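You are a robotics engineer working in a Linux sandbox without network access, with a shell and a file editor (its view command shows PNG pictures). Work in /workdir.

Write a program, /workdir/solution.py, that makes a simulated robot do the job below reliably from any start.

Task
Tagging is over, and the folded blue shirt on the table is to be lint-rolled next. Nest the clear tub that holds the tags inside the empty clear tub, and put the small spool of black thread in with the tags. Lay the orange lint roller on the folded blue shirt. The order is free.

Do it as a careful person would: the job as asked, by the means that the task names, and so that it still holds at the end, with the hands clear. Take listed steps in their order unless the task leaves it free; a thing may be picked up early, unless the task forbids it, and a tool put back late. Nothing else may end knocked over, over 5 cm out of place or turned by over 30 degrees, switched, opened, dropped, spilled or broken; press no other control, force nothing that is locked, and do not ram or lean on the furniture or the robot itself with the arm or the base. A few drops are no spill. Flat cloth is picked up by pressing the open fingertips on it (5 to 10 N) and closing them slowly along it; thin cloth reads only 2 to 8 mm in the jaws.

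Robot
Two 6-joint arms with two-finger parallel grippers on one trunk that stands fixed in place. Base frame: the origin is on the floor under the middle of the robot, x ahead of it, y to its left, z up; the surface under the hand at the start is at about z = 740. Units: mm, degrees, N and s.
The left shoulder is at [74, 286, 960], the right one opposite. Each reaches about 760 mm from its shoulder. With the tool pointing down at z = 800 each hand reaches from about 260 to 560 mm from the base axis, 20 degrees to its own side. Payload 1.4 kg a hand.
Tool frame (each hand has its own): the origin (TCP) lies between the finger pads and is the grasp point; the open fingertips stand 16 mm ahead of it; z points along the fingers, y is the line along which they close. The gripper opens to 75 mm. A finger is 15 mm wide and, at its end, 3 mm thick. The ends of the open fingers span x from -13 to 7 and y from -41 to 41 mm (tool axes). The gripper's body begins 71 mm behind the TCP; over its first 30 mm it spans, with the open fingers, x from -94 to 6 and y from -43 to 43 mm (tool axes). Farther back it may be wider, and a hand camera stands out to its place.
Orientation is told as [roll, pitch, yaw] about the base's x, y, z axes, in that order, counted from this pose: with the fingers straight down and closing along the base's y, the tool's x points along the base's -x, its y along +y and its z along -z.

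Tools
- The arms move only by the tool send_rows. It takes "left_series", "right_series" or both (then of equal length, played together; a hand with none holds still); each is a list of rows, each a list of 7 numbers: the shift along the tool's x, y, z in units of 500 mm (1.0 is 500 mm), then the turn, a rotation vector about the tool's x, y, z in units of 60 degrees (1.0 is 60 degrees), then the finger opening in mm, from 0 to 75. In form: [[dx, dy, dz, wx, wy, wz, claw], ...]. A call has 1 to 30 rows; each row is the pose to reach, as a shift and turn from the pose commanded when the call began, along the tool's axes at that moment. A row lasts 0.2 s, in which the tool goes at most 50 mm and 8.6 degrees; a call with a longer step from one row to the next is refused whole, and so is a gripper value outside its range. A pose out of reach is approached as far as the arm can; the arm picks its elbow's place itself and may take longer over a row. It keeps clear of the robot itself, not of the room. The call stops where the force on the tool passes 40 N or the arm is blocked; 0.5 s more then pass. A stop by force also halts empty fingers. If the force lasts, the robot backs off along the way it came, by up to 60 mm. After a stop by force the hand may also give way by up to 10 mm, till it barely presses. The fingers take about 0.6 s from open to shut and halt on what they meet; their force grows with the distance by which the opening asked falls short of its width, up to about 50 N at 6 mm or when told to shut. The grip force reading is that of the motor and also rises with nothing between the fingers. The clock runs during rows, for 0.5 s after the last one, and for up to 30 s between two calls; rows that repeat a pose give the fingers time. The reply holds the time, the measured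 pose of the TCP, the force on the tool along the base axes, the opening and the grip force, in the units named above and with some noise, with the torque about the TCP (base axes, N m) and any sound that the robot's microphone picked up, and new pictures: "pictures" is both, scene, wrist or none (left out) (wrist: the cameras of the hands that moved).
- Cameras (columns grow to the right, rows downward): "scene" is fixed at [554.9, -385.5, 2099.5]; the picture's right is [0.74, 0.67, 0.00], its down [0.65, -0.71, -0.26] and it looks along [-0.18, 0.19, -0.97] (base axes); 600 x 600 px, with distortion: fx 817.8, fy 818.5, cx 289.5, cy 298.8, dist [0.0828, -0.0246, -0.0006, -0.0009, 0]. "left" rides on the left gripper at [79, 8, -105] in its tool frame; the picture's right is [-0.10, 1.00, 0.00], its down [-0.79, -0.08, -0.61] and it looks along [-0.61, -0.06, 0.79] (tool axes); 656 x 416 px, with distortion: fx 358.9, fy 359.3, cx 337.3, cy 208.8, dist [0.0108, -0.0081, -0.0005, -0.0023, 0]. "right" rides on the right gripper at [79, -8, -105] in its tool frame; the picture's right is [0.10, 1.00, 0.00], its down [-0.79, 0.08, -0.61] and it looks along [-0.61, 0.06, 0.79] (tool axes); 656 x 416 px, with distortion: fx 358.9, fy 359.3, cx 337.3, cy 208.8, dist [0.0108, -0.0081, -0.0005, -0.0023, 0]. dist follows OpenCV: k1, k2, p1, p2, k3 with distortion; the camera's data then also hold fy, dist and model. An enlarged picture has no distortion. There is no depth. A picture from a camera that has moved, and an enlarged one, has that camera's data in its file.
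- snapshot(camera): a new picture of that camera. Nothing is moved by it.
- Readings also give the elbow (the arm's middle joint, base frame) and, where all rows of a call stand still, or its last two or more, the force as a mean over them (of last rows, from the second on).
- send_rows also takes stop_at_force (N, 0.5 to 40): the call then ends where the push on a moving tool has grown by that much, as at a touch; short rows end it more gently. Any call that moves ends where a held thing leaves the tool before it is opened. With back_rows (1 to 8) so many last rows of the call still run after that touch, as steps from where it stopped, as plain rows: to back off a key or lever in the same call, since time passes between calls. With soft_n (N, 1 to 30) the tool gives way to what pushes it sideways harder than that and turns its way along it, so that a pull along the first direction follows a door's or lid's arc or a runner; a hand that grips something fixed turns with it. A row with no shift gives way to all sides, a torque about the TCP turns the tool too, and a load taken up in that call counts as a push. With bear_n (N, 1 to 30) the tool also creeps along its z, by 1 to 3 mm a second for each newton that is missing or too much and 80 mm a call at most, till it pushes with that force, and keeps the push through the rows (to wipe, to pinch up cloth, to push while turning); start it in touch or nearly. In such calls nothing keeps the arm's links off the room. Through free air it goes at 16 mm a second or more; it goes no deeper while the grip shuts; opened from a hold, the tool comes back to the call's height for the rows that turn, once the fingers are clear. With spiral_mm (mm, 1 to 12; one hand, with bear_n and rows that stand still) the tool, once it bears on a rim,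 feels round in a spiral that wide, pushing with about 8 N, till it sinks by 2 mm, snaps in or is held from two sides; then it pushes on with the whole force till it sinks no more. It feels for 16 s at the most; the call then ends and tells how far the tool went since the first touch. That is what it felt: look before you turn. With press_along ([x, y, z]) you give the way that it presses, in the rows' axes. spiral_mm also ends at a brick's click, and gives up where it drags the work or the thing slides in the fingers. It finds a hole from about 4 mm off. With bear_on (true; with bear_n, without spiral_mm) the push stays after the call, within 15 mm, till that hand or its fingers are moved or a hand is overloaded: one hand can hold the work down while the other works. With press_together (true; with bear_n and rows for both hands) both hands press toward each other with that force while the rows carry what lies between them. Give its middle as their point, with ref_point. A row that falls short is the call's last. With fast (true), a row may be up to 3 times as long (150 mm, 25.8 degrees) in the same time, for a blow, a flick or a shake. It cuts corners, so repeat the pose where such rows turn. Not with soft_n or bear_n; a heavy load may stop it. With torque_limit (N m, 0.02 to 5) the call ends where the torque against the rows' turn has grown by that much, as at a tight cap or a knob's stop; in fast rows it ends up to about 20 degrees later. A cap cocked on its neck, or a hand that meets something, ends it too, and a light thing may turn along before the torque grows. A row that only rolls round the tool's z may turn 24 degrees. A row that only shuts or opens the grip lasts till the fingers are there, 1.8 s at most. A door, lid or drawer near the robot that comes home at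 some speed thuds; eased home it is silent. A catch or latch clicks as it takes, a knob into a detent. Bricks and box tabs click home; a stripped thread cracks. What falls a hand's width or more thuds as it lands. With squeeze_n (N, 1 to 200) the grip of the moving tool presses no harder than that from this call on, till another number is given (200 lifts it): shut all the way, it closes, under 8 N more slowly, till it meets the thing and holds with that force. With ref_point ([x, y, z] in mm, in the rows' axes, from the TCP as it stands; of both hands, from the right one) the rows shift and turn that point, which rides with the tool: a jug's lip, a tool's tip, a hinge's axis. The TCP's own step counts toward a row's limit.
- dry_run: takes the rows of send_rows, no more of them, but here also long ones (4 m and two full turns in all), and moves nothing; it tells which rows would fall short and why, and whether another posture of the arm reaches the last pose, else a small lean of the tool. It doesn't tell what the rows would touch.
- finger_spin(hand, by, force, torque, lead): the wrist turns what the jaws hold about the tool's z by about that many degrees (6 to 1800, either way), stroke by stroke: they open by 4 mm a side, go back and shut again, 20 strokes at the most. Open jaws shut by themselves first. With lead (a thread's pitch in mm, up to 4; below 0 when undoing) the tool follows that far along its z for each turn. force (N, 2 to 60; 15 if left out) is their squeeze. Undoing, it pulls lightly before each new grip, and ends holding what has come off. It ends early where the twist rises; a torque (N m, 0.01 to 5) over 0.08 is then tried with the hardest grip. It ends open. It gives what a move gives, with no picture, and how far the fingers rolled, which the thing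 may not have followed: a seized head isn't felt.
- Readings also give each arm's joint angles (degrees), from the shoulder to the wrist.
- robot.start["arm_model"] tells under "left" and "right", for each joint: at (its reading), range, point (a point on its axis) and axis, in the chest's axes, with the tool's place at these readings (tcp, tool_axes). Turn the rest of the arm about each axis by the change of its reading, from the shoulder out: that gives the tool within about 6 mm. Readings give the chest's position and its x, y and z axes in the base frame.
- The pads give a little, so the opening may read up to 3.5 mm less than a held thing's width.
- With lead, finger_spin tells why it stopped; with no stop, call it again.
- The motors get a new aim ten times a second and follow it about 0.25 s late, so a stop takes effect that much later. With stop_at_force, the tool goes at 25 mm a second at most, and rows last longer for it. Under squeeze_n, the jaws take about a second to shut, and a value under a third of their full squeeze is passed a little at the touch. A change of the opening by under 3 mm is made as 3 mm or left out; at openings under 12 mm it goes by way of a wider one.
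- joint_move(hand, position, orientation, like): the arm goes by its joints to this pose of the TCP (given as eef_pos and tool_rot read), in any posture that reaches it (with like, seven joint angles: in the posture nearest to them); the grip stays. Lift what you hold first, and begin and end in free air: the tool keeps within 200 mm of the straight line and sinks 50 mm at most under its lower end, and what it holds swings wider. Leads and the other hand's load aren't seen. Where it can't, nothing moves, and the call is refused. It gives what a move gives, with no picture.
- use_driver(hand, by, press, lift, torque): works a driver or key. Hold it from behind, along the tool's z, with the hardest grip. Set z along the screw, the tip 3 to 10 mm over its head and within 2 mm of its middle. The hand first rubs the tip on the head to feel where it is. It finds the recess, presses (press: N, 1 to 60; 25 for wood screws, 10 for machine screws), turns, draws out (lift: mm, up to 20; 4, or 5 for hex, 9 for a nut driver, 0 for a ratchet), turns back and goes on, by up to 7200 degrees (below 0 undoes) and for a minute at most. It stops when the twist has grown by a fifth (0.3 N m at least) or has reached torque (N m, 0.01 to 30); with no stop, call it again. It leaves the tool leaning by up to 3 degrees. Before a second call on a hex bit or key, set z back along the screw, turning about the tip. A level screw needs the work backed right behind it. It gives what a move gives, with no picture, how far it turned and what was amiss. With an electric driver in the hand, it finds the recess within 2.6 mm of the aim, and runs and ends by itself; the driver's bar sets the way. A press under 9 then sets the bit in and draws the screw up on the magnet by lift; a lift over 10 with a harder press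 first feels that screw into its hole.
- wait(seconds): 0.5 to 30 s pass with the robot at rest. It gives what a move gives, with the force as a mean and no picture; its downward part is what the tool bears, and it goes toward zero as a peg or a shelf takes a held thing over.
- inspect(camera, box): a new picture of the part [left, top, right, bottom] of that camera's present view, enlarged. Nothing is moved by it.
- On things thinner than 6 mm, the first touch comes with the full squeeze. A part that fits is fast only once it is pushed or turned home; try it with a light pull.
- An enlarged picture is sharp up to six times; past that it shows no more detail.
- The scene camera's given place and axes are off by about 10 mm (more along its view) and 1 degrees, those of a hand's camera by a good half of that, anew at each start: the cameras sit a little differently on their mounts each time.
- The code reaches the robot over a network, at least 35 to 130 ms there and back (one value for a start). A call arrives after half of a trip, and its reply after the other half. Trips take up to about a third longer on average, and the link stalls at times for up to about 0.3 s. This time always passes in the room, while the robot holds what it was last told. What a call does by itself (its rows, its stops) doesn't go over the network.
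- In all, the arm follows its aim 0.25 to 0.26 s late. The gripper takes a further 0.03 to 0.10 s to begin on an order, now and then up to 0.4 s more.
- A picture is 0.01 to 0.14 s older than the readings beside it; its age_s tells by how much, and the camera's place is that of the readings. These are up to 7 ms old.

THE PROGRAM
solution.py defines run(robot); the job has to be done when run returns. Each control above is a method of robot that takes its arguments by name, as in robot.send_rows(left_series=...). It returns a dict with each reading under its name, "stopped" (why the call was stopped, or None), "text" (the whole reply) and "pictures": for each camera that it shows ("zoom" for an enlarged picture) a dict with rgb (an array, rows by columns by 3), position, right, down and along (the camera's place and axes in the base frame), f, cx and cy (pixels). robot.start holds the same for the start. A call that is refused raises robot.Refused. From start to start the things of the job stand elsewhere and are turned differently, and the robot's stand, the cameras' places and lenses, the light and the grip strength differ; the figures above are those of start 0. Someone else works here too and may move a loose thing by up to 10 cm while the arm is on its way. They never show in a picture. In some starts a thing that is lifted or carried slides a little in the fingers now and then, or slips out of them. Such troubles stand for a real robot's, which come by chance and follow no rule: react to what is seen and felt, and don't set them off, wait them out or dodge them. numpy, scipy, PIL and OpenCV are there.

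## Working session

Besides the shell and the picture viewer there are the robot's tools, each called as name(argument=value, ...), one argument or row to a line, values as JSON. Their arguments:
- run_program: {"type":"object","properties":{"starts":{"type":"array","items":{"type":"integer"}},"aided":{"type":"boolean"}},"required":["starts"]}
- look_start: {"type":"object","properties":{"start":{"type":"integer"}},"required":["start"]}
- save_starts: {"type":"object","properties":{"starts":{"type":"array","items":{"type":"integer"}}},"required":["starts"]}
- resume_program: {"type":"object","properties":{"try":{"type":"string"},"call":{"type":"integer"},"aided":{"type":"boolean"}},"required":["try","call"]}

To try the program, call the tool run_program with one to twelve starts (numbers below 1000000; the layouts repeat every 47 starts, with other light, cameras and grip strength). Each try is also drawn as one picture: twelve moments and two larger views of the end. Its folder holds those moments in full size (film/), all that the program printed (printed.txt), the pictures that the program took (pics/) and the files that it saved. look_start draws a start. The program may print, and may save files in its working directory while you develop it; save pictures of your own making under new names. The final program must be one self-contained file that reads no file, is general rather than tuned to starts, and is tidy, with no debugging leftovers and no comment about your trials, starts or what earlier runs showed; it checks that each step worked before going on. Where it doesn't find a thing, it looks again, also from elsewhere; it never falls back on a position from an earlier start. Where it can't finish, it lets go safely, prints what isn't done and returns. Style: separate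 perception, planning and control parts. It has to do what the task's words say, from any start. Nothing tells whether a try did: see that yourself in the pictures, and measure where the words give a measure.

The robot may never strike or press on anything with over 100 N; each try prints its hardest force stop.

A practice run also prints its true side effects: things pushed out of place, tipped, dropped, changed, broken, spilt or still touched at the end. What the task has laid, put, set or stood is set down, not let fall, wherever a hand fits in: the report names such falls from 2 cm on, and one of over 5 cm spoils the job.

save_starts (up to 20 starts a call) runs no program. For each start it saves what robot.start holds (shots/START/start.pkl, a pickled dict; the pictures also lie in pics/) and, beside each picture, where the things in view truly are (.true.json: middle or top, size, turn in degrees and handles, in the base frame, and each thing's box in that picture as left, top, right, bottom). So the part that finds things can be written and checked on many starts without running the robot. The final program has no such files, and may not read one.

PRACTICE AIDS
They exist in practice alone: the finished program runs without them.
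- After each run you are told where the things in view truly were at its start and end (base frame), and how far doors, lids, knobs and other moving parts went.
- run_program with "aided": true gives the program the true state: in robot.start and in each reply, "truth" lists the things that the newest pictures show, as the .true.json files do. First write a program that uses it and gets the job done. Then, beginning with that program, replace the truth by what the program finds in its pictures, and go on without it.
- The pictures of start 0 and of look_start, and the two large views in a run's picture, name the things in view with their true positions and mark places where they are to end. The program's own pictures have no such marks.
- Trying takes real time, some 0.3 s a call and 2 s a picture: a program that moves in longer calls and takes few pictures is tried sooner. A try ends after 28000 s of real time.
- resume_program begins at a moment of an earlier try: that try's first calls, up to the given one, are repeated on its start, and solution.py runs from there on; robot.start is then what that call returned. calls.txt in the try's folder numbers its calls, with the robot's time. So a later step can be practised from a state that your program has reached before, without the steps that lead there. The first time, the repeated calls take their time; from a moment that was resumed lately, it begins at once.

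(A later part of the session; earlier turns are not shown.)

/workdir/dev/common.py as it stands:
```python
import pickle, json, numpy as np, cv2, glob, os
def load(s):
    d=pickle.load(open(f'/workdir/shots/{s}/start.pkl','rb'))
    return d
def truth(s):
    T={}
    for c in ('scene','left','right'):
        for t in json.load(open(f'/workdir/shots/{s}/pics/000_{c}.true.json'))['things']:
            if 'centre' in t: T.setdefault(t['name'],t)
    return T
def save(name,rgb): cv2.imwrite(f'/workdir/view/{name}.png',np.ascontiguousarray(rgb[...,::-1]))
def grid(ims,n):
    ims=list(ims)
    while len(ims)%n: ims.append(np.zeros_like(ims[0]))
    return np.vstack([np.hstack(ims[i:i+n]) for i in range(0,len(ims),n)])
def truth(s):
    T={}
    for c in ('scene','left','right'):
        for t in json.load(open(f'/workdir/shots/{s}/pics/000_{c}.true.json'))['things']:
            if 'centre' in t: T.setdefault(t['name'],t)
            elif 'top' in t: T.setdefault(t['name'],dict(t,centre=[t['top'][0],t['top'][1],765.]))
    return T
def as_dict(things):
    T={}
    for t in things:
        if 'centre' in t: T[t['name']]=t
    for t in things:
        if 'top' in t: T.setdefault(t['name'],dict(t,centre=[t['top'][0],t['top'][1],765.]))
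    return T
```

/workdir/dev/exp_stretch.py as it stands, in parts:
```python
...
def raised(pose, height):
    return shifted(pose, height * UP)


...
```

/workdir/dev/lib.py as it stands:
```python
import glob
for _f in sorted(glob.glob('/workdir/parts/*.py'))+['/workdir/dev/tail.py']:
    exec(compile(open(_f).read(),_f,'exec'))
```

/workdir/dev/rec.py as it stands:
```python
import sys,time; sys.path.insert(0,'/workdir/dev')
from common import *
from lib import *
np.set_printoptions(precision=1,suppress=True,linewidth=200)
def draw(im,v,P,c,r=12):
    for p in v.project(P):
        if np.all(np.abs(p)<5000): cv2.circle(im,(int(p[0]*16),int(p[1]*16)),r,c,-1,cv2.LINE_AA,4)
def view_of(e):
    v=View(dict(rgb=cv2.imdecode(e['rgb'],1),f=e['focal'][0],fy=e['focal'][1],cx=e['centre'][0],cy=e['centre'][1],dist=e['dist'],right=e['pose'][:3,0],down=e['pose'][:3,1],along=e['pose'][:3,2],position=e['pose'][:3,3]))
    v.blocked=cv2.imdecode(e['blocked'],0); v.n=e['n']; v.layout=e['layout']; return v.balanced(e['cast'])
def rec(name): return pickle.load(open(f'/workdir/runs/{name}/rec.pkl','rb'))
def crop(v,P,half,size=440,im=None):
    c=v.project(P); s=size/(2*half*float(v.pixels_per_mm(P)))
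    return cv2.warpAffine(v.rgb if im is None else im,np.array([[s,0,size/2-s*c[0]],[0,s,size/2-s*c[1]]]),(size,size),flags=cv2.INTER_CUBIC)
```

run_program(
  starts=[164,165,166,167,168,169,170,171,172,173,174,175],
)

```text
start 164: the program ran to its end; ended at 192 s after 132 calls; force stops 0; side effects: none; picture: runs/031_start164/film.png
truly, at the start (base frame, mm): tag tub middle [538.0, -72.0, 765.0], turned 84.0 degrees; lower plastic tub top [434.0, 135.0, 742.0], turned 122.0 degrees; thread spool middle [358.0, -198.0, 761.0], turned 177.0 degrees; tag tub top [538.0, -72.0, 742.0], turned 84.0 degrees; lint roller middle [583.0, -253.0, 763.0], turned -101.0 degrees; folded blue shirt middle [503.0, -481.0, 742.0], its own corners [[610.0, -437.0, 741.0], [618.0, -489.0, 741.0], [584.0, -393.0, 742.0], [608.0, -538.0, 743.0]], 30% lying open; lower plastic tub middle [434.0, 135.0, 765.0], turned 122.0 degrees; hank of tag string middle [482.0, -75.0, 753.0]; tag string middle [504.0, -37.0, 748.0]; strung brown hang tag middle [527.0, -71.0, 747.0], turned -11.0 degrees; shirt button middle [450.0, -489.0, 744.0], turned -81.0 degrees; bare black tag card middle [520.0, -59.0, 745.0], turned 86.0 degrees; bare black tag card middle [522.0, -59.0, 746.0], turned 83.0 degrees; tag string middle [579.0, -105.0, 746.0]; strung black hang tag middle [561.0, -75.0, 747.0], turned 169.0 degrees; bare black tag card middle [551.0, -62.0, 743.0], turned 84.0 degrees
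truly, at the end (base frame, mm): tag tub middle [437.0, 131.0, 781.0], turned 118.0 degrees; lower plastic tub top [437.0, 131.0, 742.0], turned 119.0 degrees; thread spool middle [437.0, 120.0, 785.0], turned -140.0 degrees; tag tub top [437.0, 131.0, 758.0], turned 118.0 degrees; lint roller middle [514.0, -484.0, 766.0], turned -99.0 degrees; folded blue shirt middle [503.0, -481.0, 742.0], its own corners [[610.0, -436.0, 741.0], [618.0, -489.0, 741.0], [584.0, -393.0, 742.0], [608.0, -537.0, 743.0]], 30% lying open; shirt button middle [451.0, -489.0, 744.0], turned -81.0 degrees
truly, parts that move: sticky roll turns from 0 (shut) to 360 (open) degrees: -5.9 at the start, -55.6 to -5.9 on the way, -55.6 at the end
The job is done.
real 647 s, cpu 89 s

start 165: the program ran to its end; ended at 183 s after 128 calls; force stops 0; side effects: none; picture: runs/031_start165/film.png
truly, at the start (base frame, mm): tag tub middle [429.0, -134.0, 765.0], turned -101.0 degrees; lower plastic tub top [332.0, 144.0, 742.0], turned 164.0 degrees; thread spool middle [317.0, -292.0, 761.0], turned -89.0 degrees; tag tub top [429.0, -134.0, 742.0], turned -101.0 degrees; lint roller middle [511.0, -303.0, 763.0], turned -91.0 degrees; folded blue shirt middle [403.0, -531.0, 742.0], its own corners [[510.0, -486.0, 741.0], [518.0, -539.0, 741.0], [484.0, -443.0, 742.0], [508.0, -588.0, 743.0]], 30% lying open; lower plastic tub middle [332.0, 144.0, 765.0], turned 164.0 degrees; length of tag string middle [369.0, -128.0, 744.0]; bare black tag card middle [415.0, -143.0, 743.0], turned -100.0 degrees; strung black hang tag middle [407.0, -130.0, 747.0], turned -15.0 degrees; bare black tag card middle [421.0, -144.0, 745.0], turned -101.0 degrees; tag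 string middle [460.0, -171.0, 748.0]; bare black tag card middle [444.0, -148.0, 746.0], turned -102.0 degrees; tag string middle [390.0, -98.0, 746.0]; strung brown hang tag middle [440.0, -136.0, 747.0], turned 164.0 degrees; shirt button middle [350.0, -539.0, 744.0], turned -81.0 degrees
truly, at the end (base frame, mm): tag tub middle [331.0, 144.0, 781.0], turned -16.0 degrees; lower plastic tub top [329.0, 145.0, 742.0], turned 164.0 degrees; thread spool middle [324.0, 143.0, 785.0], turned 1.0 degrees; tag tub top [331.0, 144.0, 758.0], turned -16.0 degrees; lint roller middle [413.0, -530.0, 766.0], turned -100.0 degrees; folded blue shirt middle [403.0, -531.0, 742.0], its own corners [[510.0, -487.0, 741.0], [518.0, -539.0, 741.0], [485.0, -443.0, 742.0], [508.0, -588.0, 743.0]], 30% lying open; shirt button middle [351.0, -540.0, 744.0], turned -81.0 degrees; sticky roll middle [498.0, -545.0, 767.0], turned to -59.2 degrees (shut 0.0, open 360.0)
truly, parts that move: sticky roll turns from 0 (shut) to 360 (open) degrees: -5.9 at the start, -59.2 to -5.9 on the way, -59.2 at the end; kitchen scale tare button slides from 0 (shut) to 2 (open) mm: -0 at the start, -0 to -0 on the way, -0 at the end
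The job is done.
real 683 s, cpu 84 s

start 166: the program ran to its end; ended at 218 s after 149 calls; force stops 0; side effects: none; picture: runs/031_start166/film.png
truly, at the start (base frame, mm): tag tub middle [443.0, -69.0, 765.0], turned 100.0 degrees; lower plastic tub top [419.0, 133.0, 742.0], turned 136.0 degrees; thread spool middle [358.0, -344.0, 761.0], turned 177.0 degrees; tag tub top [443.0, -69.0, 742.0], turned 100.0 degrees; lint roller middle [517.0, -240.0, 763.0], turned -90.0 degrees; folded blue shirt middle [453.0, -481.0, 742.0], its own corners [[560.0, -437.0, 741.0], [568.0, -489.0, 741.0], [534.0, -393.0, 742.0], [558.0, -538.0, 743.0]], 30% lying open; shirt button middle [400.0, -489.0, 744.0], turned -81.0 degrees; hank of tag string middle [390.0, -87.0, 753.0]; shirt button middle [497.0, -474.0, 746.0], turned -81.0 degrees; strung brown hang tag middle [432.0, -71.0, 747.0], turned 5.0 degrees; sticky roll middle [602.0, -240.0, 763.0], turned to -5.9 degrees (shut 0.0, open 360.0); lower plastic tub middle [419.0, 133.0, 765.0], turned 136.0 degrees; bare black tag card middle [424.0, -61.0, 746.0], turned 99.0 degrees; bare black tag card middle [422.0, -61.0, 745.0], turned 102.0 degrees; tag string middle [492.0, -89.0, 746.0]; tag string middle [401.0, -44.0, 748.0]
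truly, at the end (base frame, mm): tag tub middle [420.0, 132.0, 781.0], turned 135.0 degrees; lower plastic tub top [420.0, 132.0, 742.0], turned 135.0 degrees; thread spool middle [415.0, 146.0, 785.0], turned -154.0 degrees; tag tub top [420.0, 132.0, 758.0], turned 135.0 degrees; lint roller middle [461.0, -482.0, 766.0], turned -101.0 degrees; folded blue shirt middle [453.0, -481.0, 742.0], its own corners [[560.0, -437.0, 741.0], [568.0, -489.0, 741.0], [534.0, -393.0, 742.0], [558.0, -538.0, 743.0]], 30% lying open; shirt button middle [401.0, -490.0, 744.0], turned -81.0 degrees; sticky roll middle [546.0, -497.0, 767.0], turned to 148.4 degrees (shut 0.0, open 360.0)
truly, parts that move: sticky roll turns from 0 (shut) to 360 (open) degrees: -5.9 at the start, -5.9 to 227.6 on the way, 148.4 at the end
Trouble: the roller isn't seen where it was.
The job is done.
real 736 s, cpu 112 s

start 167: the program ran to its end; ended at 208 s after 137 calls; force stops 0; side effects: none; picture: runs/031_start167/film.png
truly, at the start (base frame, mm): tag tub middle [450.0, -90.0, 765.0], turned -90.0 degrees; lower plastic tub top [411.0, 234.0, 742.0], turned -2.0 degrees; thread spool middle [317.0, -115.0, 761.0], turned 52.0 degrees; tag tub top [450.0, -90.0, 742.0], turned -90.0 degrees; lint roller middle [710.0, -52.0, 763.0], turned 148.0 degrees; folded blue shirt middle [453.0, -481.0, 742.0], its own corners [[560.0, -437.0, 741.0], [568.0, -489.0, 741.0], [534.0, -393.0, 742.0], [558.0, -538.0, 743.0]], 30% lying open; tag string middle [405.0, -61.0, 746.0]; length of tag string middle [390.0, -95.0, 744.0]; strung black hang tag middle [427.0, -90.0, 747.0], turned -5.0 degrees; bare black tag card middle [438.0, -102.0, 743.0], turned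 -90.0 degrees; bare black tag card middle [444.0, -102.0, 745.0], turned -90.0 degrees; strung brown hang tag middle [461.0, -90.0, 747.0], turned 175.0 degrees; bare black tag card middle [467.0, -102.0, 746.0], turned -91.0 degrees; lower plastic tub middle [411.0, 234.0, 765.0], turned -2.0 degrees; tag string middle [487.0, -122.0, 748.0]; hank of tag string middle [505.0, -81.0, 753.0]
truly, at the end (base frame, mm): tag tub middle [406.0, 231.0, 781.0], turned -2.0 degrees; lower plastic tub top [406.0, 230.0, 742.0], turned -2.0 degrees; thread spool middle [410.0, 233.0, 785.0], turned 138.0 degrees; tag tub top [406.0, 231.0, 758.0], turned -2.0 degrees; lint roller middle [457.0, -476.0, 765.0], turned 109.0 degrees; folded blue shirt middle [453.0, -482.0, 742.0], its own corners [[560.0, -436.0, 741.0], [568.0, -489.0, 741.0], [534.0, -393.0, 742.0], [558.0, -538.0, 743.0]], 29% lying open; sticky roll middle [377.0, -504.0, 767.0], turned to 16.2 degrees (shut 0.0, open 360.0); hank of tag string middle [401.0, 283.0, 769.0]
truly, parts that move: sticky roll turns from 0 (shut) to 360 (open) degrees: -5.9 at the start, -5.9 to 16.2 on the way, 16.2 at the end
The job is done.
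real 692 s, cpu 88 s

start 168: the program ran to its end; ended at 176 s after 130 calls; force stops 0; side effects: none; picture: runs/031_start168/film.png
truly, at the start (base frame, mm): tag tub middle [459.0, -127.0, 765.0], turned 90.0 degrees; lower plastic tub top [348.0, 49.0, 742.0], turned 77.0 degrees; thread spool middle [273.0, -304.0, 761.0], turned 5.0 degrees; tag tub top [459.0, -127.0, 742.0], turned 90.0 degrees; lint roller middle [467.0, -290.0, 763.0], turned -90.0 degrees; folded blue shirt middle [403.0, -531.0, 742.0], its own corners [[510.0, -486.0, 741.0], [518.0, -539.0, 741.0], [484.0, -443.0, 742.0], [508.0, -588.0, 743.0]], 30% lying open; lower plastic tub middle [348.0, 49.0, 765.0], turned 77.0 degrees; tag string middle [422.0, -96.0, 748.0]; hank of tag string middle [404.0, -136.0, 753.0]; bare black tag card middle [440.0, -116.0, 745.0], turned 92.0 degrees; bare black tag card middle [442.0, -115.0, 746.0], turned 89.0 degrees; strung brown hang tag middle [448.0, -127.0, 747.0], turned -5.0 degrees; bare black tag card middle [471.0, -116.0, 743.0], turned 90.0 degrees; strung black hang tag middle [482.0, -127.0, 747.0], turned 175.0 degrees; shirt button middle [350.0, -539.0, 744.0], turned -81.0 degrees; length of tag string middle [519.0, -122.0, 744.0]
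truly, at the end (base frame, mm): tag tub middle [348.0, 45.0, 781.0], turned 76.0 degrees; lower plastic tub top [348.0, 44.0, 742.0], turned 76.0 degrees; thread spool middle [348.0, 42.0, 785.0], turned -7.0 degrees; tag tub top [348.0, 45.0, 758.0], turned 76.0 degrees; lint roller middle [413.0, -530.0, 766.0], turned -100.0 degrees; folded blue shirt middle [403.0, -531.0, 742.0], its own corners [[510.0, -487.0, 741.0], [518.0, -539.0, 741.0], [485.0, -443.0, 742.0], [508.0, -588.0, 743.0]], 30% lying open; shirt button middle [351.0, -540.0, 744.0], turned -81.0 degrees; shirt button middle [447.0, -524.0, 746.0], turned -81.0 degrees; sticky roll middle [497.0, -545.0, 767.0], turned to -34.5 degrees (shut 0.0, open 360.0)
truly, parts that move: sticky roll turns from 0 (shut) to 360 (open) degrees: -5.9 at the start, -34.5 to -5.9 on the way, -34.5 at the end
The job is done.
real 661 s, cpu 86 s

start 169: the program ran to its end; ended at 174 s after 126 calls; force stops 0; side effects: none; picture: runs/031_start169/film.png
truly, at the start (base frame, mm): tag tub middle [450.0, -101.0, 765.0], turned -91.0 degrees; lower plastic tub top [534.0, 138.0, 742.0], turned 121.0 degrees; thread spool middle [364.0, -271.0, 761.0], turned -109.0 degrees; tag tub top [450.0, -101.0, 742.0], turned -91.0 degrees; lint roller middle [567.0, -240.0, 763.0], turned -90.0 degrees; folded blue shirt middle [503.0, -481.0, 742.0], its own corners [[610.0, -436.0, 741.0], [618.0, -489.0, 741.0], [584.0, -393.0, 742.0], [608.0, -538.0, 743.0]], 30% lying open; tag string middle [406.0, -71.0, 746.0]; length of tag string middle [390.0, -105.0, 744.0]; strung black hang tag middle [427.0, -101.0, 747.0], turned -6.0 degrees; bare black tag card middle [438.0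, -112.0, 743.0], turned -91.0 degrees; bare black tag card middle [444.0, -112.0, 745.0], turned -91.0 degrees; strung brown hang tag middle [461.0, -101.0, 747.0], turned 174.0 degrees; bare black tag card middle [467.0, -113.0, 746.0], turned -92.0 degrees; hank of tag string middle [505.0, -93.0, 753.0]; tag string middle [487.0, -133.0, 748.0]; lower plastic tub middle [534.0, 138.0, 765.0], turned 121.0 degrees
truly, at the end (base frame, mm): tag tub middle [526.0, 141.0, 781.0], turned -62.0 degrees; lower plastic tub top [527.0, 142.0, 742.0], turned 118.0 degrees; thread spool middle [523.0, 145.0, 785.0], turned -79.0 degrees; tag tub top [526.0, 141.0, 758.0], turned -62.0 degrees; lint roller middle [507.0, -479.0, 766.0], turned -100.0 degrees; folded blue shirt middle [503.0, -481.0, 742.0], its own corners [[610.0, -437.0, 741.0], [618.0, -489.0, 741.0], [585.0, -393.0, 742.0], [608.0, -538.0, 743.0]], 30% lying open; shirt button middle [451.0, -490.0, 744.0], turned -81.0 degrees
truly, parts that move: sticky roll turns from 0 (shut) to 360 (open) degrees: -5.9 at the start, -47.9 to -5.9 on the way, -47.9 at the end
The job is done.
real 553 s, cpu 84 s

start 170: the program ran to its end; ended at 200 s after 137 calls; force stops 0; side effects: none; picture: runs/031_start170/film.png
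truly, at the start (base frame, mm): tag tub middle [505.0, -27.0, 765.0], turned -97.0 degrees; lower plastic tub top [390.0, 260.0, 742.0], turned -85.0 degrees; thread spool middle [268.0, -207.0, 761.0], turned -23.0 degrees; tag tub top [505.0, -27.0, 742.0], turned -97.0 degrees; lint roller middle [467.0, -190.0, 763.0], turned -90.0 degrees; folded blue shirt middle [403.0, -431.0, 742.0], its own corners [[510.0, -387.0, 741.0], [518.0, -439.0, 741.0], [484.0, -343.0, 742.0], [508.0, -488.0, 743.0]], 30% lying open; lower plastic tub middle [390.0, 260.0, 765.0], turned -85.0 degrees; sticky roll middle [552.0, -190.0, 763.0], turned to -5.9 degrees (shut 0.0, open 360.0); length of tag string middle [444.0, -25.0, 744.0]; shirt button middle [350.0, -439.0, 744.0], turned -81.0 degrees; strung black hang tag middle [483.0, -24.0, 747.0], turned -12.0 degrees; bare black tag card middle [492.0, -37.0, 743.0], turned -96.0 degrees; bare black tag card middle [498.0, -38.0, 745.0], turned -97.0 degrees; shirt button middle [447.0, -424.0, 746.0], turned -81.0 degrees; tag string middle [464.0, 7.0, 746.0]; tag string middle [538.0, -63.0, 748.0]
truly, at the end (base frame, mm): tag tub middle [390.0, 262.0, 781.0], turned -86.0 degrees; lower plastic tub top [390.0, 263.0, 742.0], turned -86.0 degrees; thread spool middle [384.0, 269.0, 785.0], turned -11.0 degrees; tag tub top [390.0, 262.0, 758.0], turned -86.0 degrees; lint roller middle [411.0, -432.0, 766.0], turned -98.0 degrees; folded blue shirt middle [403.0, -431.0, 742.0], its own corners [[510.0, -386.0, 741.0], [518.0, -439.0, 741.0], [484.0, -343.0, 742.0], [508.0, -488.0, 743.0]], 30% lying open; tag string middle [344.0, 286.0, 762.0]; sticky roll middle [496.0, -445.0, 767.0], turned to -53.5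 degrees (shut 0.0, open 360.0); length of tag string middle [326.0, 252.0, 759.0]; strung black hang tag middle [368.0, 260.0, 763.0], turned 0.0 degrees
truly, parts that move: sticky roll turns from 0 (shut) to 360 (open) degrees: -5.9 at the start, -54.9 to -5.9 on the way, -53.5 at the end
The job is done.
real 659 s, cpu 90 s

start 171: the program ran to its end; ended at 400 s after 255 calls; force stops 0; side effects: none; picture: runs/031_start171/film.png
truly, at the start (base frame, mm): tag tub middle [493.0, -71.0, 765.0], turned 97.0 degrees; lower plastic tub top [302.0, 140.0, 742.0], turned 173.0 degrees; thread spool middle [288.0, -325.0, 761.0], turned -90.0 degrees; tag tub top [493.0, -71.0, 742.0], turned 97.0 degrees; lint roller middle [467.0, -240.0, 763.0], turned -90.0 degrees; folded blue shirt middle [403.0, -481.0, 742.0], its own corners [[510.0, -437.0, 741.0], [518.0, -489.0, 741.0], [484.0, -393.0, 742.0], [508.0, -538.0, 743.0]], 30% lying open; shirt button middle [350.0, -489.0, 744.0], turned -81.0 degrees; shirt button middle [447.0, -474.0, 746.0], turned -81.0 degrees; lower plastic tub middle [302.0, 140.0, 765.0], turned 173.0 degrees; sticky roll middle [552.0, -240.0, 763.0], turned to -5.9 degrees (shut 0.0, open 360.0); hank of tag string middle [440.0, -87.0, 753.0]; strung brown hang tag middle [482.0, -73.0, 747.0], turned 2.0 degrees; bare black tag card middle [473.0, -62.0, 745.0], turned 100.0 degrees; bare black tag card middle [475.0, -62.0, 746.0], turned 96.0 degrees; bare black tag card middle [474.0, -63.0, 743.0], turned 97.0 degrees; tag string middle [452.0, -45.0, 748.0]
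truly, at the end (base frame, mm): tag tub middle [303.0, 145.0, 781.0], turned -8.0 degrees; lower plastic tub top [305.0, 144.0, 742.0], turned 173.0 degrees; thread spool middle [330.0, 153.0, 779.0], turned 16.0 degrees; tag tub top [303.0, 145.0, 758.0], turned -8.0 degrees; lint roller middle [412.0, -481.0, 766.0], turned -100.0 degrees; folded blue shirt middle [403.0, -481.0, 742.0], its own corners [[510.0, -437.0, 741.0], [518.0, -489.0, 741.0], [485.0, -393.0, 742.0], [508.0, -538.0, 743.0]], 30% lying open; shirt button middle [351.0, -490.0, 744.0], turned -81.0 degrees; sticky roll middle [496.0, -497.0, 767.0], turned to -28.7 degrees (shut 0.0, open 360.0); hank of tag string middle [286.0, 203.0, 769.0]
truly, parts that move: sticky roll turns from 0 (shut) to 360 (open) degrees: -5.9 at the start, -28.7 to -5.9 on the way, -28.7 at the end
Trouble: the right arm finds no way to its next pose.
Trouble: the right arm finds no way to its next pose.
Trouble: the left arm finds no way to its next pose.
Trouble: the left arm finds no way to its next pose.
Trouble: the left arm finds no way to its next pose.
Trouble: the right arm finds no way to its next pose.
Trouble: the right arm finds no way to its next pose.
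Trouble: the left arm finds no way to its next pose.
Trouble: the left arm finds no way to its next pose.
Trouble: the left arm finds no way to its next pose.
Not done, or not seen to be done: put the spool in with the tags.
real 946 s, cpu 168 s

start 172: the program ran to its end; ended at 173 s after 127 calls; force stops 0; side effects: none; picture: runs/031_start172/film.png
truly, at the start (base frame, mm): tag tub middle [371.0, 298.0, 765.0], turned 128.0 degrees; lower plastic tub top [310.0, 493.0, 742.0], turned 154.0 degrees; thread spool middle [414.0, 162.0, 761.0], turned -63.0 degrees; tag tub top [371.0, 298.0, 742.0], turned 128.0 degrees; lint roller middle [570.0, 231.0, 763.0], turned -45.0 degrees; folded blue shirt middle [696.0, 16.0, 742.0], its own corners [[740.0, 123.0, 741.0], [783.0, 92.0, 741.0], [691.0, 136.0, 742.0], [810.0, 50.0, 743.0]], 30% lying open; tag string middle [323.0, 300.0, 748.0]; bare black tag card middle [351.0, 296.0, 746.0], turned 127.0 degrees; bare black tag card middle [349.0, 295.0, 745.0], turned 130.0 degrees; hank of tag string middle [333.0, 257.0, 753.0]; strung brown hang tag middle [362.0, 291.0, 747.0], turned 33.0 degrees; bare black tag card middle [374.0, 314.0, 743.0], turned 128.0 degrees; lower plastic tub middle [310.0, 493.0, 765.0], turned 154.0 degrees; strung black hang tag middle [389.0, 312.0, 747.0], turned -147.0 degrees; length of tag string middle [416.0, 339.0, 744.0]; tag string middle [424.0, 303.0, 746.0]
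truly, at the end (base frame, mm): tag tub middle [308.0, 495.0, 781.0], turned 154.0 degrees; lower plastic tub top [309.0, 494.0, 742.0], turned 154.0 degrees; thread spool middle [299.0, 496.0, 785.0], turned -42.0 degrees; tag tub top [308.0, 495.0, 758.0], turned 154.0 degrees; lint roller middle [691.0, 31.0, 765.0], turned -48.0 degrees; folded blue shirt middle [696.0, 16.0, 742.0], its own corners [[740.0, 123.0, 741.0], [782.0, 92.0, 741.0], [691.0, 136.0, 742.0], [809.0, 50.0, 743.0]], 30% lying open; tag string middle [264.0, 475.0, 764.0]; bare black tag card middle [288.0, 487.0, 762.0], turned 153.0 degrees; bare black tag card middle [300.0, 513.0, 759.0], turned 155.0 degrees; length of tag string middle [324.0, 559.0, 759.0]; strung black hang tag middle [318.0, 516.0, 763.0], turned -121.0 degrees; strung brown hang tag middle [303.0, 485.0, 763.0], turned 59.0 degrees; lower plastic tub middle [309.0, 494.0, 765.0], turned 154.0 degrees; hank of tag string middle [291.0, 443.0, 769.0]; tag string middle [352.0, 523.0, 762.0]
truly, parts that move: sticky roll turns from 0 (shut) to 360 (open) degrees: -5.9 at the start, -56.8 to 2.3 on the way, -56.8 at the end
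The job is done.
real 595 s, cpu 85 s

start 173: the program ran to its end; ended at 179 s after 133 calls; force stops 0; side effects: none; picture: runs/031_start173/film.png
truly, at the start (base frame, mm): tag tub middle [500.0, -140.0, 765.0], turned -90.0 degrees; lower plastic tub top [616.0, 83.0, 742.0], turned -44.0 degrees; thread spool middle [444.0, -387.0, 761.0], turned -51.0 degrees; tag tub top [500.0, -140.0, 742.0], turned -90.0 degrees; lint roller middle [567.0, -290.0, 763.0], turned -90.0 degrees; folded blue shirt middle [503.0, -531.0, 742.0], its own corners [[610.0, -486.0, 741.0], [618.0, -539.0, 741.0], [584.0, -443.0, 742.0], [608.0, -588.0, 743.0]], 30% lying open; tag string middle [455.0, -111.0, 746.0]; length of tag string middle [440.0, -145.0, 744.0]; strung black hang tag middle [477.0, -140.0, 747.0], turned -5.0 degrees; bare black tag card middle [488.0, -151.0, 743.0], turned -90.0 degrees; bare black tag card middle [494.0, -151.0, 745.0], turned -90.0 degrees; strung brown hang tag middle [511.0, -140.0, 747.0], turned 175.0 degrees; bare black tag card middle [517.0, -152.0, 746.0], turned -91.0 degrees; bare black tag card middle [519.0, -151.0, 745.0], turned -88.0 degrees; hank of tag string middle [555.0, -131.0, 753.0]; tag string middle [537.0, -172.0, 748.0]
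truly, at the end (base frame, mm): tag tub middle [616.0, 82.0, 781.0], turned -45.0 degrees; lower plastic tub top [618.0, 82.0, 742.0], turned -45.0 degrees; thread spool middle [612.0, 82.0, 785.0], turned -6.0 degrees; tag tub top [616.0, 82.0, 758.0], turned -45.0 degrees; lint roller middle [513.0, -521.0, 765.0], turned -70.0 degrees; folded blue shirt middle [503.0, -531.0, 742.0], its own corners [[610.0, -486.0, 741.0], [618.0, -539.0, 741.0], [584.0, -443.0, 742.0], [608.0, -588.0, 743.0]], 30% lying open
truly, parts that move: sticky roll turns from 0 (shut) to 360 (open) degrees: -5.9 at the start, -28.6 to -5.9 on the way, -28.6 at the end
The job is done.
real 626 s, cpu 87 s

start 174: the program ran to its end; ended at 183 s after 133 calls; force stops 0; side effects: none; picture: runs/031_start174/film.png
truly, at the start (base frame, mm): tag tub middle [448.0, -116.0, 765.0], turned 120.0 degrees; lower plastic tub top [451.0, 167.0, 742.0], turned -72.0 degrees; thread spool middle [324.0, -295.0, 761.0], turned -74.0 degrees; tag tub top [448.0, -116.0, 742.0], turned 120.0 degrees; lint roller middle [492.0, -310.0, 763.0], turned -97.0 degrees; folded blue shirt middle [453.0, -531.0, 742.0], its own corners [[560.0, -487.0, 741.0], [568.0, -539.0, 741.0], [534.0, -443.0, 742.0], [558.0, -588.0, 743.0]], 30% lying open; hank of tag string middle [405.0, -152.0, 753.0]; tag string middle [399.0, -108.0, 748.0]; strung brown hang tag middle [438.0, -122.0, 747.0], turned 25.0 degrees; bare black tag card middle [426.0, -116.0, 745.0], turned 123.0 degrees; lower plastic tub middle [451.0, 167.0, 765.0], turned -72.0 degrees; bare black tag card middle [427.0, -115.0, 746.0], turned 119.0 degrees; shirt button middle [400.0, -539.0, 744.0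], turned -81.0 degrees; bare black tag card middle [452.0, -100.0, 743.0], turned 121.0 degrees; sticky roll middle [577.0, -320.0, 763.0], turned to -5.9 degrees (shut 0.0, open 360.0); strung black hang tag middle [468.0, -105.0, 747.0], turned -154.0 degrees
truly, at the end (base frame, mm): tag tub middle [445.0, 168.0, 781.0], turned 107.0 degrees; lower plastic tub top [446.0, 168.0, 742.0], turned -73.0 degrees; thread spool middle [444.0, 167.0, 785.0], turned -87.0 degrees; tag tub top [445.0, 168.0, 758.0], turned 107.0 degrees; lint roller middle [466.0, -530.0, 766.0], turned -100.0 degrees; folded blue shirt middle [453.0, -531.0, 742.0], its own corners [[560.0, -486.0, 741.0], [568.0, -539.0, 741.0], [534.0, -443.0, 742.0], [558.0, -587.0, 743.0]], 30% lying open; shirt button middle [401.0, -540.0, 744.0], turned -81.0 degrees; sticky roll middle [551.0, -545.0, 767.0], turned to -63.8 degrees (shut 0.0, open 360.0)
truly, parts that move: sticky roll turns from 0 (shut) to 360 (open) degrees: -5.9 at the start, -63.8 to -5.9 on the way, -63.8 at the end
The job is done.
real 606 s, cpu 88 s

start 175: the program ran to its end; ended at 184 s after 130 calls; force stops 0; side effects: none; picture: runs/031_start175/film.png
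truly, at the start (base frame, mm): tag tub middle [475.0, -102.0, 765.0], turned -77.0 degrees; lower plastic tub top [472.0, 145.0, 742.0], turned 24.0 degrees; thread spool middle [330.0, -153.0, 761.0], turned 179.0 degrees; tag tub top [475.0, -102.0, 742.0], turned -77.0 degrees; lint roller middle [496.0, -260.0, 763.0], turned -91.0 degrees; folded blue shirt middle [453.0, -481.0, 742.0], its own corners [[560.0, -437.0, 741.0], [568.0, -489.0, 741.0], [534.0, -393.0, 742.0], [558.0, -538.0, 743.0]], 30% lying open; tag string middle [425.0, -85.0, 746.0]; length of tag string middle [417.0, -121.0, 744.0]; strung black hang tag middle [453.0, -107.0, 747.0], turned 8.0 degrees; lower plastic tub middle [472.0, 145.0, 765.0], turned 24.0 degrees; bare black tag card middle [466.0, -116.0, 743.0], turned -77.0 degrees; bare black tag card middle [472.0, -115.0, 745.0], turned -77.0 degrees; strung brown hang tag middle [486.0, -100.0, 747.0], turned -172.0 degrees; shirt button middle [400.0, -489.0, 744.0], turned -81.0 degrees; bare black tag card middle [494.0, -110.0, 746.0], turned -78.0 degrees; bare black tag card middle [496.0, -109.0, 745.0], turned -75.0 degrees
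truly, at the end (base frame, mm): tag tub middle [470.0, 144.0, 781.0], turned 22.0 degrees; lower plastic tub top [471.0, 145.0, 742.0], turned 23.0 degrees; thread spool middle [467.0, 145.0, 785.0], turned -82.0 degrees; tag tub top [470.0, 144.0, 758.0], turned 22.0 degrees; lint roller middle [438.0, -477.0, 767.0], turned -52.0 degrees; folded blue shirt middle [453.0, -481.0, 742.0], its own corners [[560.0, -437.0, 741.0], [568.0, -489.0, 741.0], [534.0, -393.0, 742.0], [558.0, -538.0, 743.0]], 30% lying open; shirt button middle [401.0, -490.0, 744.0], turned -81.0 degrees; shirt button middle [497.0, -474.0, 746.0], turned -81.0 degrees; sticky roll middle [506.0, -424.0, 768.0], turned to -12.3 degrees (shut 0.0, open 360.0)
truly, parts that move: sticky roll turns from 0 (shut) to 360 (open) degrees: -5.9 at the start, -16.8 to -5.9 on the way, -12.3 at the end
The job is done.
real 660 s, cpu 85 s
```

```bash
cd /workdir; grep -E "plan|held|seated|layout|spool|refused|down|gap" runs/031_start171/log.txt | cut -c1-210 | head -60; sed -n '/^class Spool/,/^class Roller/p' parts/30_things.py; cat > dev/t98.py <<'E'
from rec import *
ims=[]
st,calls,LOG=rec('031_start171')
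for e in LOG:
    if e['kind']=='layout':
        L=e['layout']; v=view_of(e); ims.append(crop(v,raised(L['tag tub'],25)[:3,3],110,416))
ims=[np.pad(i,((0,0),(120,120),(0,0))) for i in ims[1:3]]
k=0
for e in LOG:
    if e['kind']=='look' and 66<e['n']<84:
        v=view_of(e); im=v.rgb.copy(); cv2.putText(im,'%d'%(e['n']),(10,25),0,.6,(255,255,255),2); ims.append(im)
save('a',grid(ims[:6],3))
E
cd dev; python3 t98.py
```

```text
@11 spool (([293.8 -345.2 761.2] True 1.04) ([520.7 -54.0 762.0] False 0.52) ([522.1 -96.2 762.0] False 0.44))
@11 layout {tag tub: [432.5 -70.6 740.0], empty tub: [240.4 140.7 740.0], spool: [227.0 -326.0 761.2], roller: [493.2 -241.2 740.0], shirt: [414.6 -501.4]} (False False False)
@11 plan spool right Move False 0.00 28.0 tilt 0.00 [293.8 -348.2 767.2] [499.0 -89.5 769.2] (799.0 839.0 860.0 861.0 861.0 861.0)
@15 confirm spool [6.7 -7.5 0.0] 0.00 0.00 0.00
@15 spool (([316.6 -356.9 761.2] True 0.70) ([206.1 -397.9 761.2] True 0.31) ([518.2 -128.0 762.0] False 0.27))
@15 moved spool [22.8 -11.7 0.0]
@15 plan spool right Move False 0.00 28.0 tilt 0.00 [315.9 -359.8 767.2] [499.0 -89.5 769.2] (799.0 856.0 860.0 861.0 861.0 861.0)
@19 confirm spool [-4.4 3.8 0.0] 0.04 0.72 1.00
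@23 confirm spool [-0.0 -1.0 0.0] 0.00 0.00 0.00
@23 spool (([302.9 -261.6 761.2] True 0.94) ([133.8 -310.7 754.0] False 0.21) ([182.4 -346.5 761.2] True 0.18))
@23 moved spool [-9.2 91.8 0.0]
@25 plan spool right Move False 0.00 28.0 tilt 0.00 [302.9 -264.6 767.2] [499.0 -89.5 769.2] (839.0 860.0 861.0 861.0 861.0)
@29 confirm spool [-5.1 -4.1 0.0] 0.10 0.95 1.00
@33 confirm spool [0.5 1.7 0.0] 0.05 0.94 1.00
@39 gap 24.8 (0.50 -0.40 0.30)
@40 gap 24.8 (0.00 0.30 -2.30)
@43 gap 24.8 (-6.6 -4.7 -1.10)
@49 gap 24.8 (1.70 0.60 1.00)
@51 down [-0.7 0.5 3.6] 24.8 (0.60 1.10 3.1)
@52 down [-0.0 -0.6 3.5] 24.8 (3.6 2.70 6.0)
@65 spool (([493.5 -85.9 769.2] True 1.05) ([496.3 -86.6 762.0] True 1.02) ([536.1 -47.0 762.0] False 0.43))
@65 layout {tag tub: [433.0 -70.6 740.0], empty tub: [240.4 141.2 740.0], spool: [427.0 -67.0 769.2], roller: [493.2 -241.1 740.0], shirt: [414.6 -501.3]} (True False False)
@65 plan tag tub left Nesting False 0.93 5.5 tilt 15.2 [494.3 -30.0 788.1] [306.5 122.0 761.5] (843.0 881.0 881.0 881.0 881.0 881.0 881.0)
@69 plan tag tub left Nesting False 0.95 5.5 tilt 15.2 [494.3 -30.0 788.1] [311.6 124.2 761.5] (843.0 881.0 881.0 881.0 881.0 881.0 881.0)
@81 gap 5.4 (-4.7 2.90 0.70)
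@82 gap 5.1 (-6.1 3.6 -2.40)
@84 held [-0.6 -0.6 -2.6] [-0.3 0.9 -0.1] 0.84 0.98
@85 gap 5.1 (4.7 -3.0 -1.40)
@89 held [0.4 0.1 -2.6] [0.5 0.7 -0.2] 0.75 0.97
@90 gap 5.1 (0.50 0.50 1.10)
@92 held [-1.3 -0.2 0.3] [1.4 0.8 -0.4] 0.79 0.99
@95 down [-0.8 -0.3 -0.2] 5.1 (2.80 -2.80 3.6)
@97 held [0.3 -0.9 -1.4] [0.2 0.4 -0.5] 0.69 0.97
@97 seated [-1.6 -1.1 -0.8] 1.17
@110 spool (([335.1 134.8 778.0] False 0.62) ([335.1 134.8 778.0] False 0.58) ([269.2 118.6 778.0] False 0.46))
@119 spool (([335.1 134.8 778.0] False 0.63) ([335.4 134.8 778.0] False 0.59) ([269.2 118.6 778.0] False 0.44))
@123 spool (([541.9 -220.8 761.2] True 0.30) ([466.8 -504.3 754.0] False 0.27) ([479.3 -453.1 761.2] True 0.24))
@123 refused [515.2 -230.2 922.1] it found no way there; nothing moved
@124 refused [515.2 -230.2 922.1] it found no way there; nothing moved
@128 spool (([290.3 101.2 778.0] False 0.45) ([277.3 110.1 785.2] True 0.38) ([289.4 99.7 778.0] False 0.29))
@132 spool (([288.3 77.1 778.0] False 0.46) ([333.2 137.2 778.0] False 0.38) ([310.3 126.2 778.0] True 0.32))
@136 spool (([478.8 -444.1 754.0] False 0.25) ([602.7 -634.8 761.2] True 0.21) ([476.2 -465.3 761.2] True 0.19))
@136 refused [487.4 -472.7 926.8] it found no way there; nothing moved
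@137 refused [487.4 -472.7 926.8] it found no way there; nothing moved
@142 spool (([314.1 147.7 785.2] True 0.54) ([337.7 136.9 778.0] False 0.43) ([340.6 137.1 778.0] False 0.41))
@142 refused [510.3 229.3 920.5] it found no way there; nothing moved
@143 refused [510.3 229.3 920.5] it found no way there; nothing moved
@147 spool (([308.9 142.6 785.2] True 0.55) ([328.7 164.4 778.0] True 0.49) ([326.6 165.4 785.2] True 0.49))
@147 refused [406.4 9.3 925.3] it found no way there; nothing moved
@148 refused [406.4 9.3 925.3] it found no way there; nothing moved
@152 spool (([422.9 570.8 754.0] False 0.34) ([389.0 521.4 761.2] True 0.15) ([454.2 688.7 761.2] True 0.06))
@152 refused [478.5 468.3 921.8] it found no way there; nothing moved
@153 refused [478.5 468.3 921.8] it found no way there; nothing moved
@154 layout {empty tub: [242.4 145.7 740.0], tag tub: [242.4 145.7 756.0], roller: [493.2 -241.2 740.0], shirt: [414.7 -501.4]} (False True False)
@154 plan roller right Laying False 0.67 26.0 tilt 12.0 [453.7 -260.8 766.5] [498.4 -516.1 744.0] (819.0 819.0 819.0 819.0 819.0)
@168 gap 25.1 (-0.10 -0.80 0.00)
@169 gap 25.1 (2.50 0.70 -2.70)
@172 gap 25.1 (-3.3 2.60 -0.90)
@178 down [1.9 -1.0 -0.6] 25.1 (-3.7 1.40 1.40)
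@191 spool (([335.1 134.8 778.0] False 0.62) ([335.3 134.9 778.0] False 0.57) ([269.2 118.7 778.0] False 0.45))
class Spool:
    """Origin in its middle; z along its axis."""

    RADIUS, HALF, FLANGE, THREAD, HOLE = 14.0, 21.2, 4.5, 12.4, 3.4

    @staticmethod
    def standing(x, y, floor=TABLE_Z):
        return flat_pose(x, y, 0.0, floor + Spool.HALF)

    @staticmethod
    def lying(x, y, yaw, floor=TABLE_Z):
        return flat_pose(x, y, yaw, floor + Spool.RADIUS) @ make_pose(turn([0.0, np.pi / 2, 0.0]))

    @staticmethod
    def stands(pose):
        return abs(pose[2, 2]) > 0.7

    @staticmethod
    def edges(view, pose):
        eye, inner = eye_in(pose, view), Spool.HALF - Spool.FLANGE
        parts = [cylinder_edges(Spool.RADIUS, low, high, eye, 1.8)
                 for low, high in ((inner, Spool.HALF), (-Spool.HALF, -inner))]
        parts.append(cylinder_edges(Spool.THREAD, -inner, inner, eye, 2.5, False, "none"))
        if abs(unit(eye)[2]) > 0.5:
            parts.append(ring_edges((Spool.HOLE,) * 3 + (np.sign(eye[2]) * Spool.HALF,), 14, False))
        edges = Edges.join(parts)
        return edges.part(Spool.shows(edges.points, eye))

    @staticmethod
    def shows(points, eye):
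        """Which of these points on the spool it doesn't hide itself."""
        sight = points[:, None] + np.arange(1.0, 60.0, 0.7)[:, None] * unit(eye - points)[:, None]
        radial, axial = np.hypot(sight[..., 0], sight[..., 1]), np.abs(sight[..., 2])
        widths = np.where(axial > Spool.HALF - Spool.FLANGE, Spool.RADIUS - 0.1, Spool.THREAD - 0.3)
        return ~((axial < Spool.HALF - 0.1) & (radial < widths)).any(axis=1)

    @staticmethod
    def colour_share(view, pose):
        """How much of the flanges is an even white in the picture, and how much of the thread is far darker."""
        def paleness(rings, facing):
            points, outward = (np.vstack(parts) for parts in zip(*(rounded_outline(r, r, r, z, 24) for r, z in rings)))
            pixels = view.project(transform(pose, points))
            faces_eye = np.sum(facing(points, outward) * unit(eye - points), axis=1) > 0.35
            return sample(image, pixels)[faces_eye & Spool.shows(points, eye) & view.sees(pixels)]

        image, eye, ends = view.paleness(), eye_in(pose, view), np.array([-1.0, 1.0])
        faces = paleness(itertools.product((6.5, 9.0, 11.5), ends * Spool.HALF), lambda points, _: np.sign(points) * UP)
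        rims = paleness(itertools.product([Spool.RADIUS], ends * (Spool.HALF - 2.5)), lambda _, outward: outward)
        thread = paleness(itertools.product([Spool.THREAD], np.linspace(-13.0, 13.0, 5)), lambda _, outward: outward)
        white = np.concatenate([faces, rims])
        if len(white) < 10:
            return 0.0
        level = np.percentile(white, 80)
        return min(np.mean(white > level - 0.3), np.mean(thread < level - 0.6) if len(thread) > 12 else 1.0)

    @staticmethod
    def fit(view, pose, span):
        def shape(at):
            return Spool.edges(view, at)

        image = view.paleness()
        turns = yaw_turns(0, 1) if Spool.stands(pose) else yaw_turns(12, 4)
        pose = settle(view, image, shape, pose, level_shifts(span, 1.0), turns, 0.8, 0.4)
        return fit_edges(view, blur(image, 0.7), shape, pose, ON_TABLE, (2.0, 1.5, 1.5, 1.0), 0.12)

    @staticmethod
    def search(view, grid):
        """Fits of standing and lying spools on the table, each rated by both its edges and its colours."""
        def top(x, y):
            r = np.hypot(x, y)
            return contrast((r > 5) & (r < 12.5), (r > 15.5) & (r < 20)) + 0.5 * contrast((r > 5) & (r < 8), r < 3)

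        def thread(x, y):
            return contrast((np.abs(x) < 17) & (np.abs(y) < 10), rounded_distance(x, y, 28, 22, 6) < 0)

        def flanges(x, y):
            return contrast((np.abs(np.abs(x) - 21) < 3) & (np.abs(y) < 12), rounded_distance(x, y, 30, 22, 6) < 0)

        pale = level_layer(view, view.paleness(), grid, TABLE_Z + 2 * Spool.HALF, 4.0, 5.3)
        poses = [Spool.standing(x, y) for x, y, _ in match_shape([pale], [top], grid, 22, [0.0], 8, 25)]
        layers = [level_layer(view, image, grid, TABLE_Z + Spool.RADIUS, *span)
                  for image, span in ((view.redness(), (4.7, 4.0)), (view.paleness(), (4.5, 5.2)))]
        places = match_shape(layers, [thread, flanges], grid, 38, rad(np.arange(0, 180, 15.0)), 6, 30)
        poses += [Spool.lying(*place) for place in places]
        fits = [Spool.fit(view, pose, 6.0) for pose in poses]
        for fit in fits:
            fit.share += 0.4 * (Spool.colour_share(view, fit.pose) - 0.6)
        return fits

    @staticmethod
    def body():
        return np.vstack([rounded_outline(*[Spool.RADIUS] * 3, z, 10)[0] for z in (-Spool.HALF, 0.0, Spool.HALF)])


class Roller:
```

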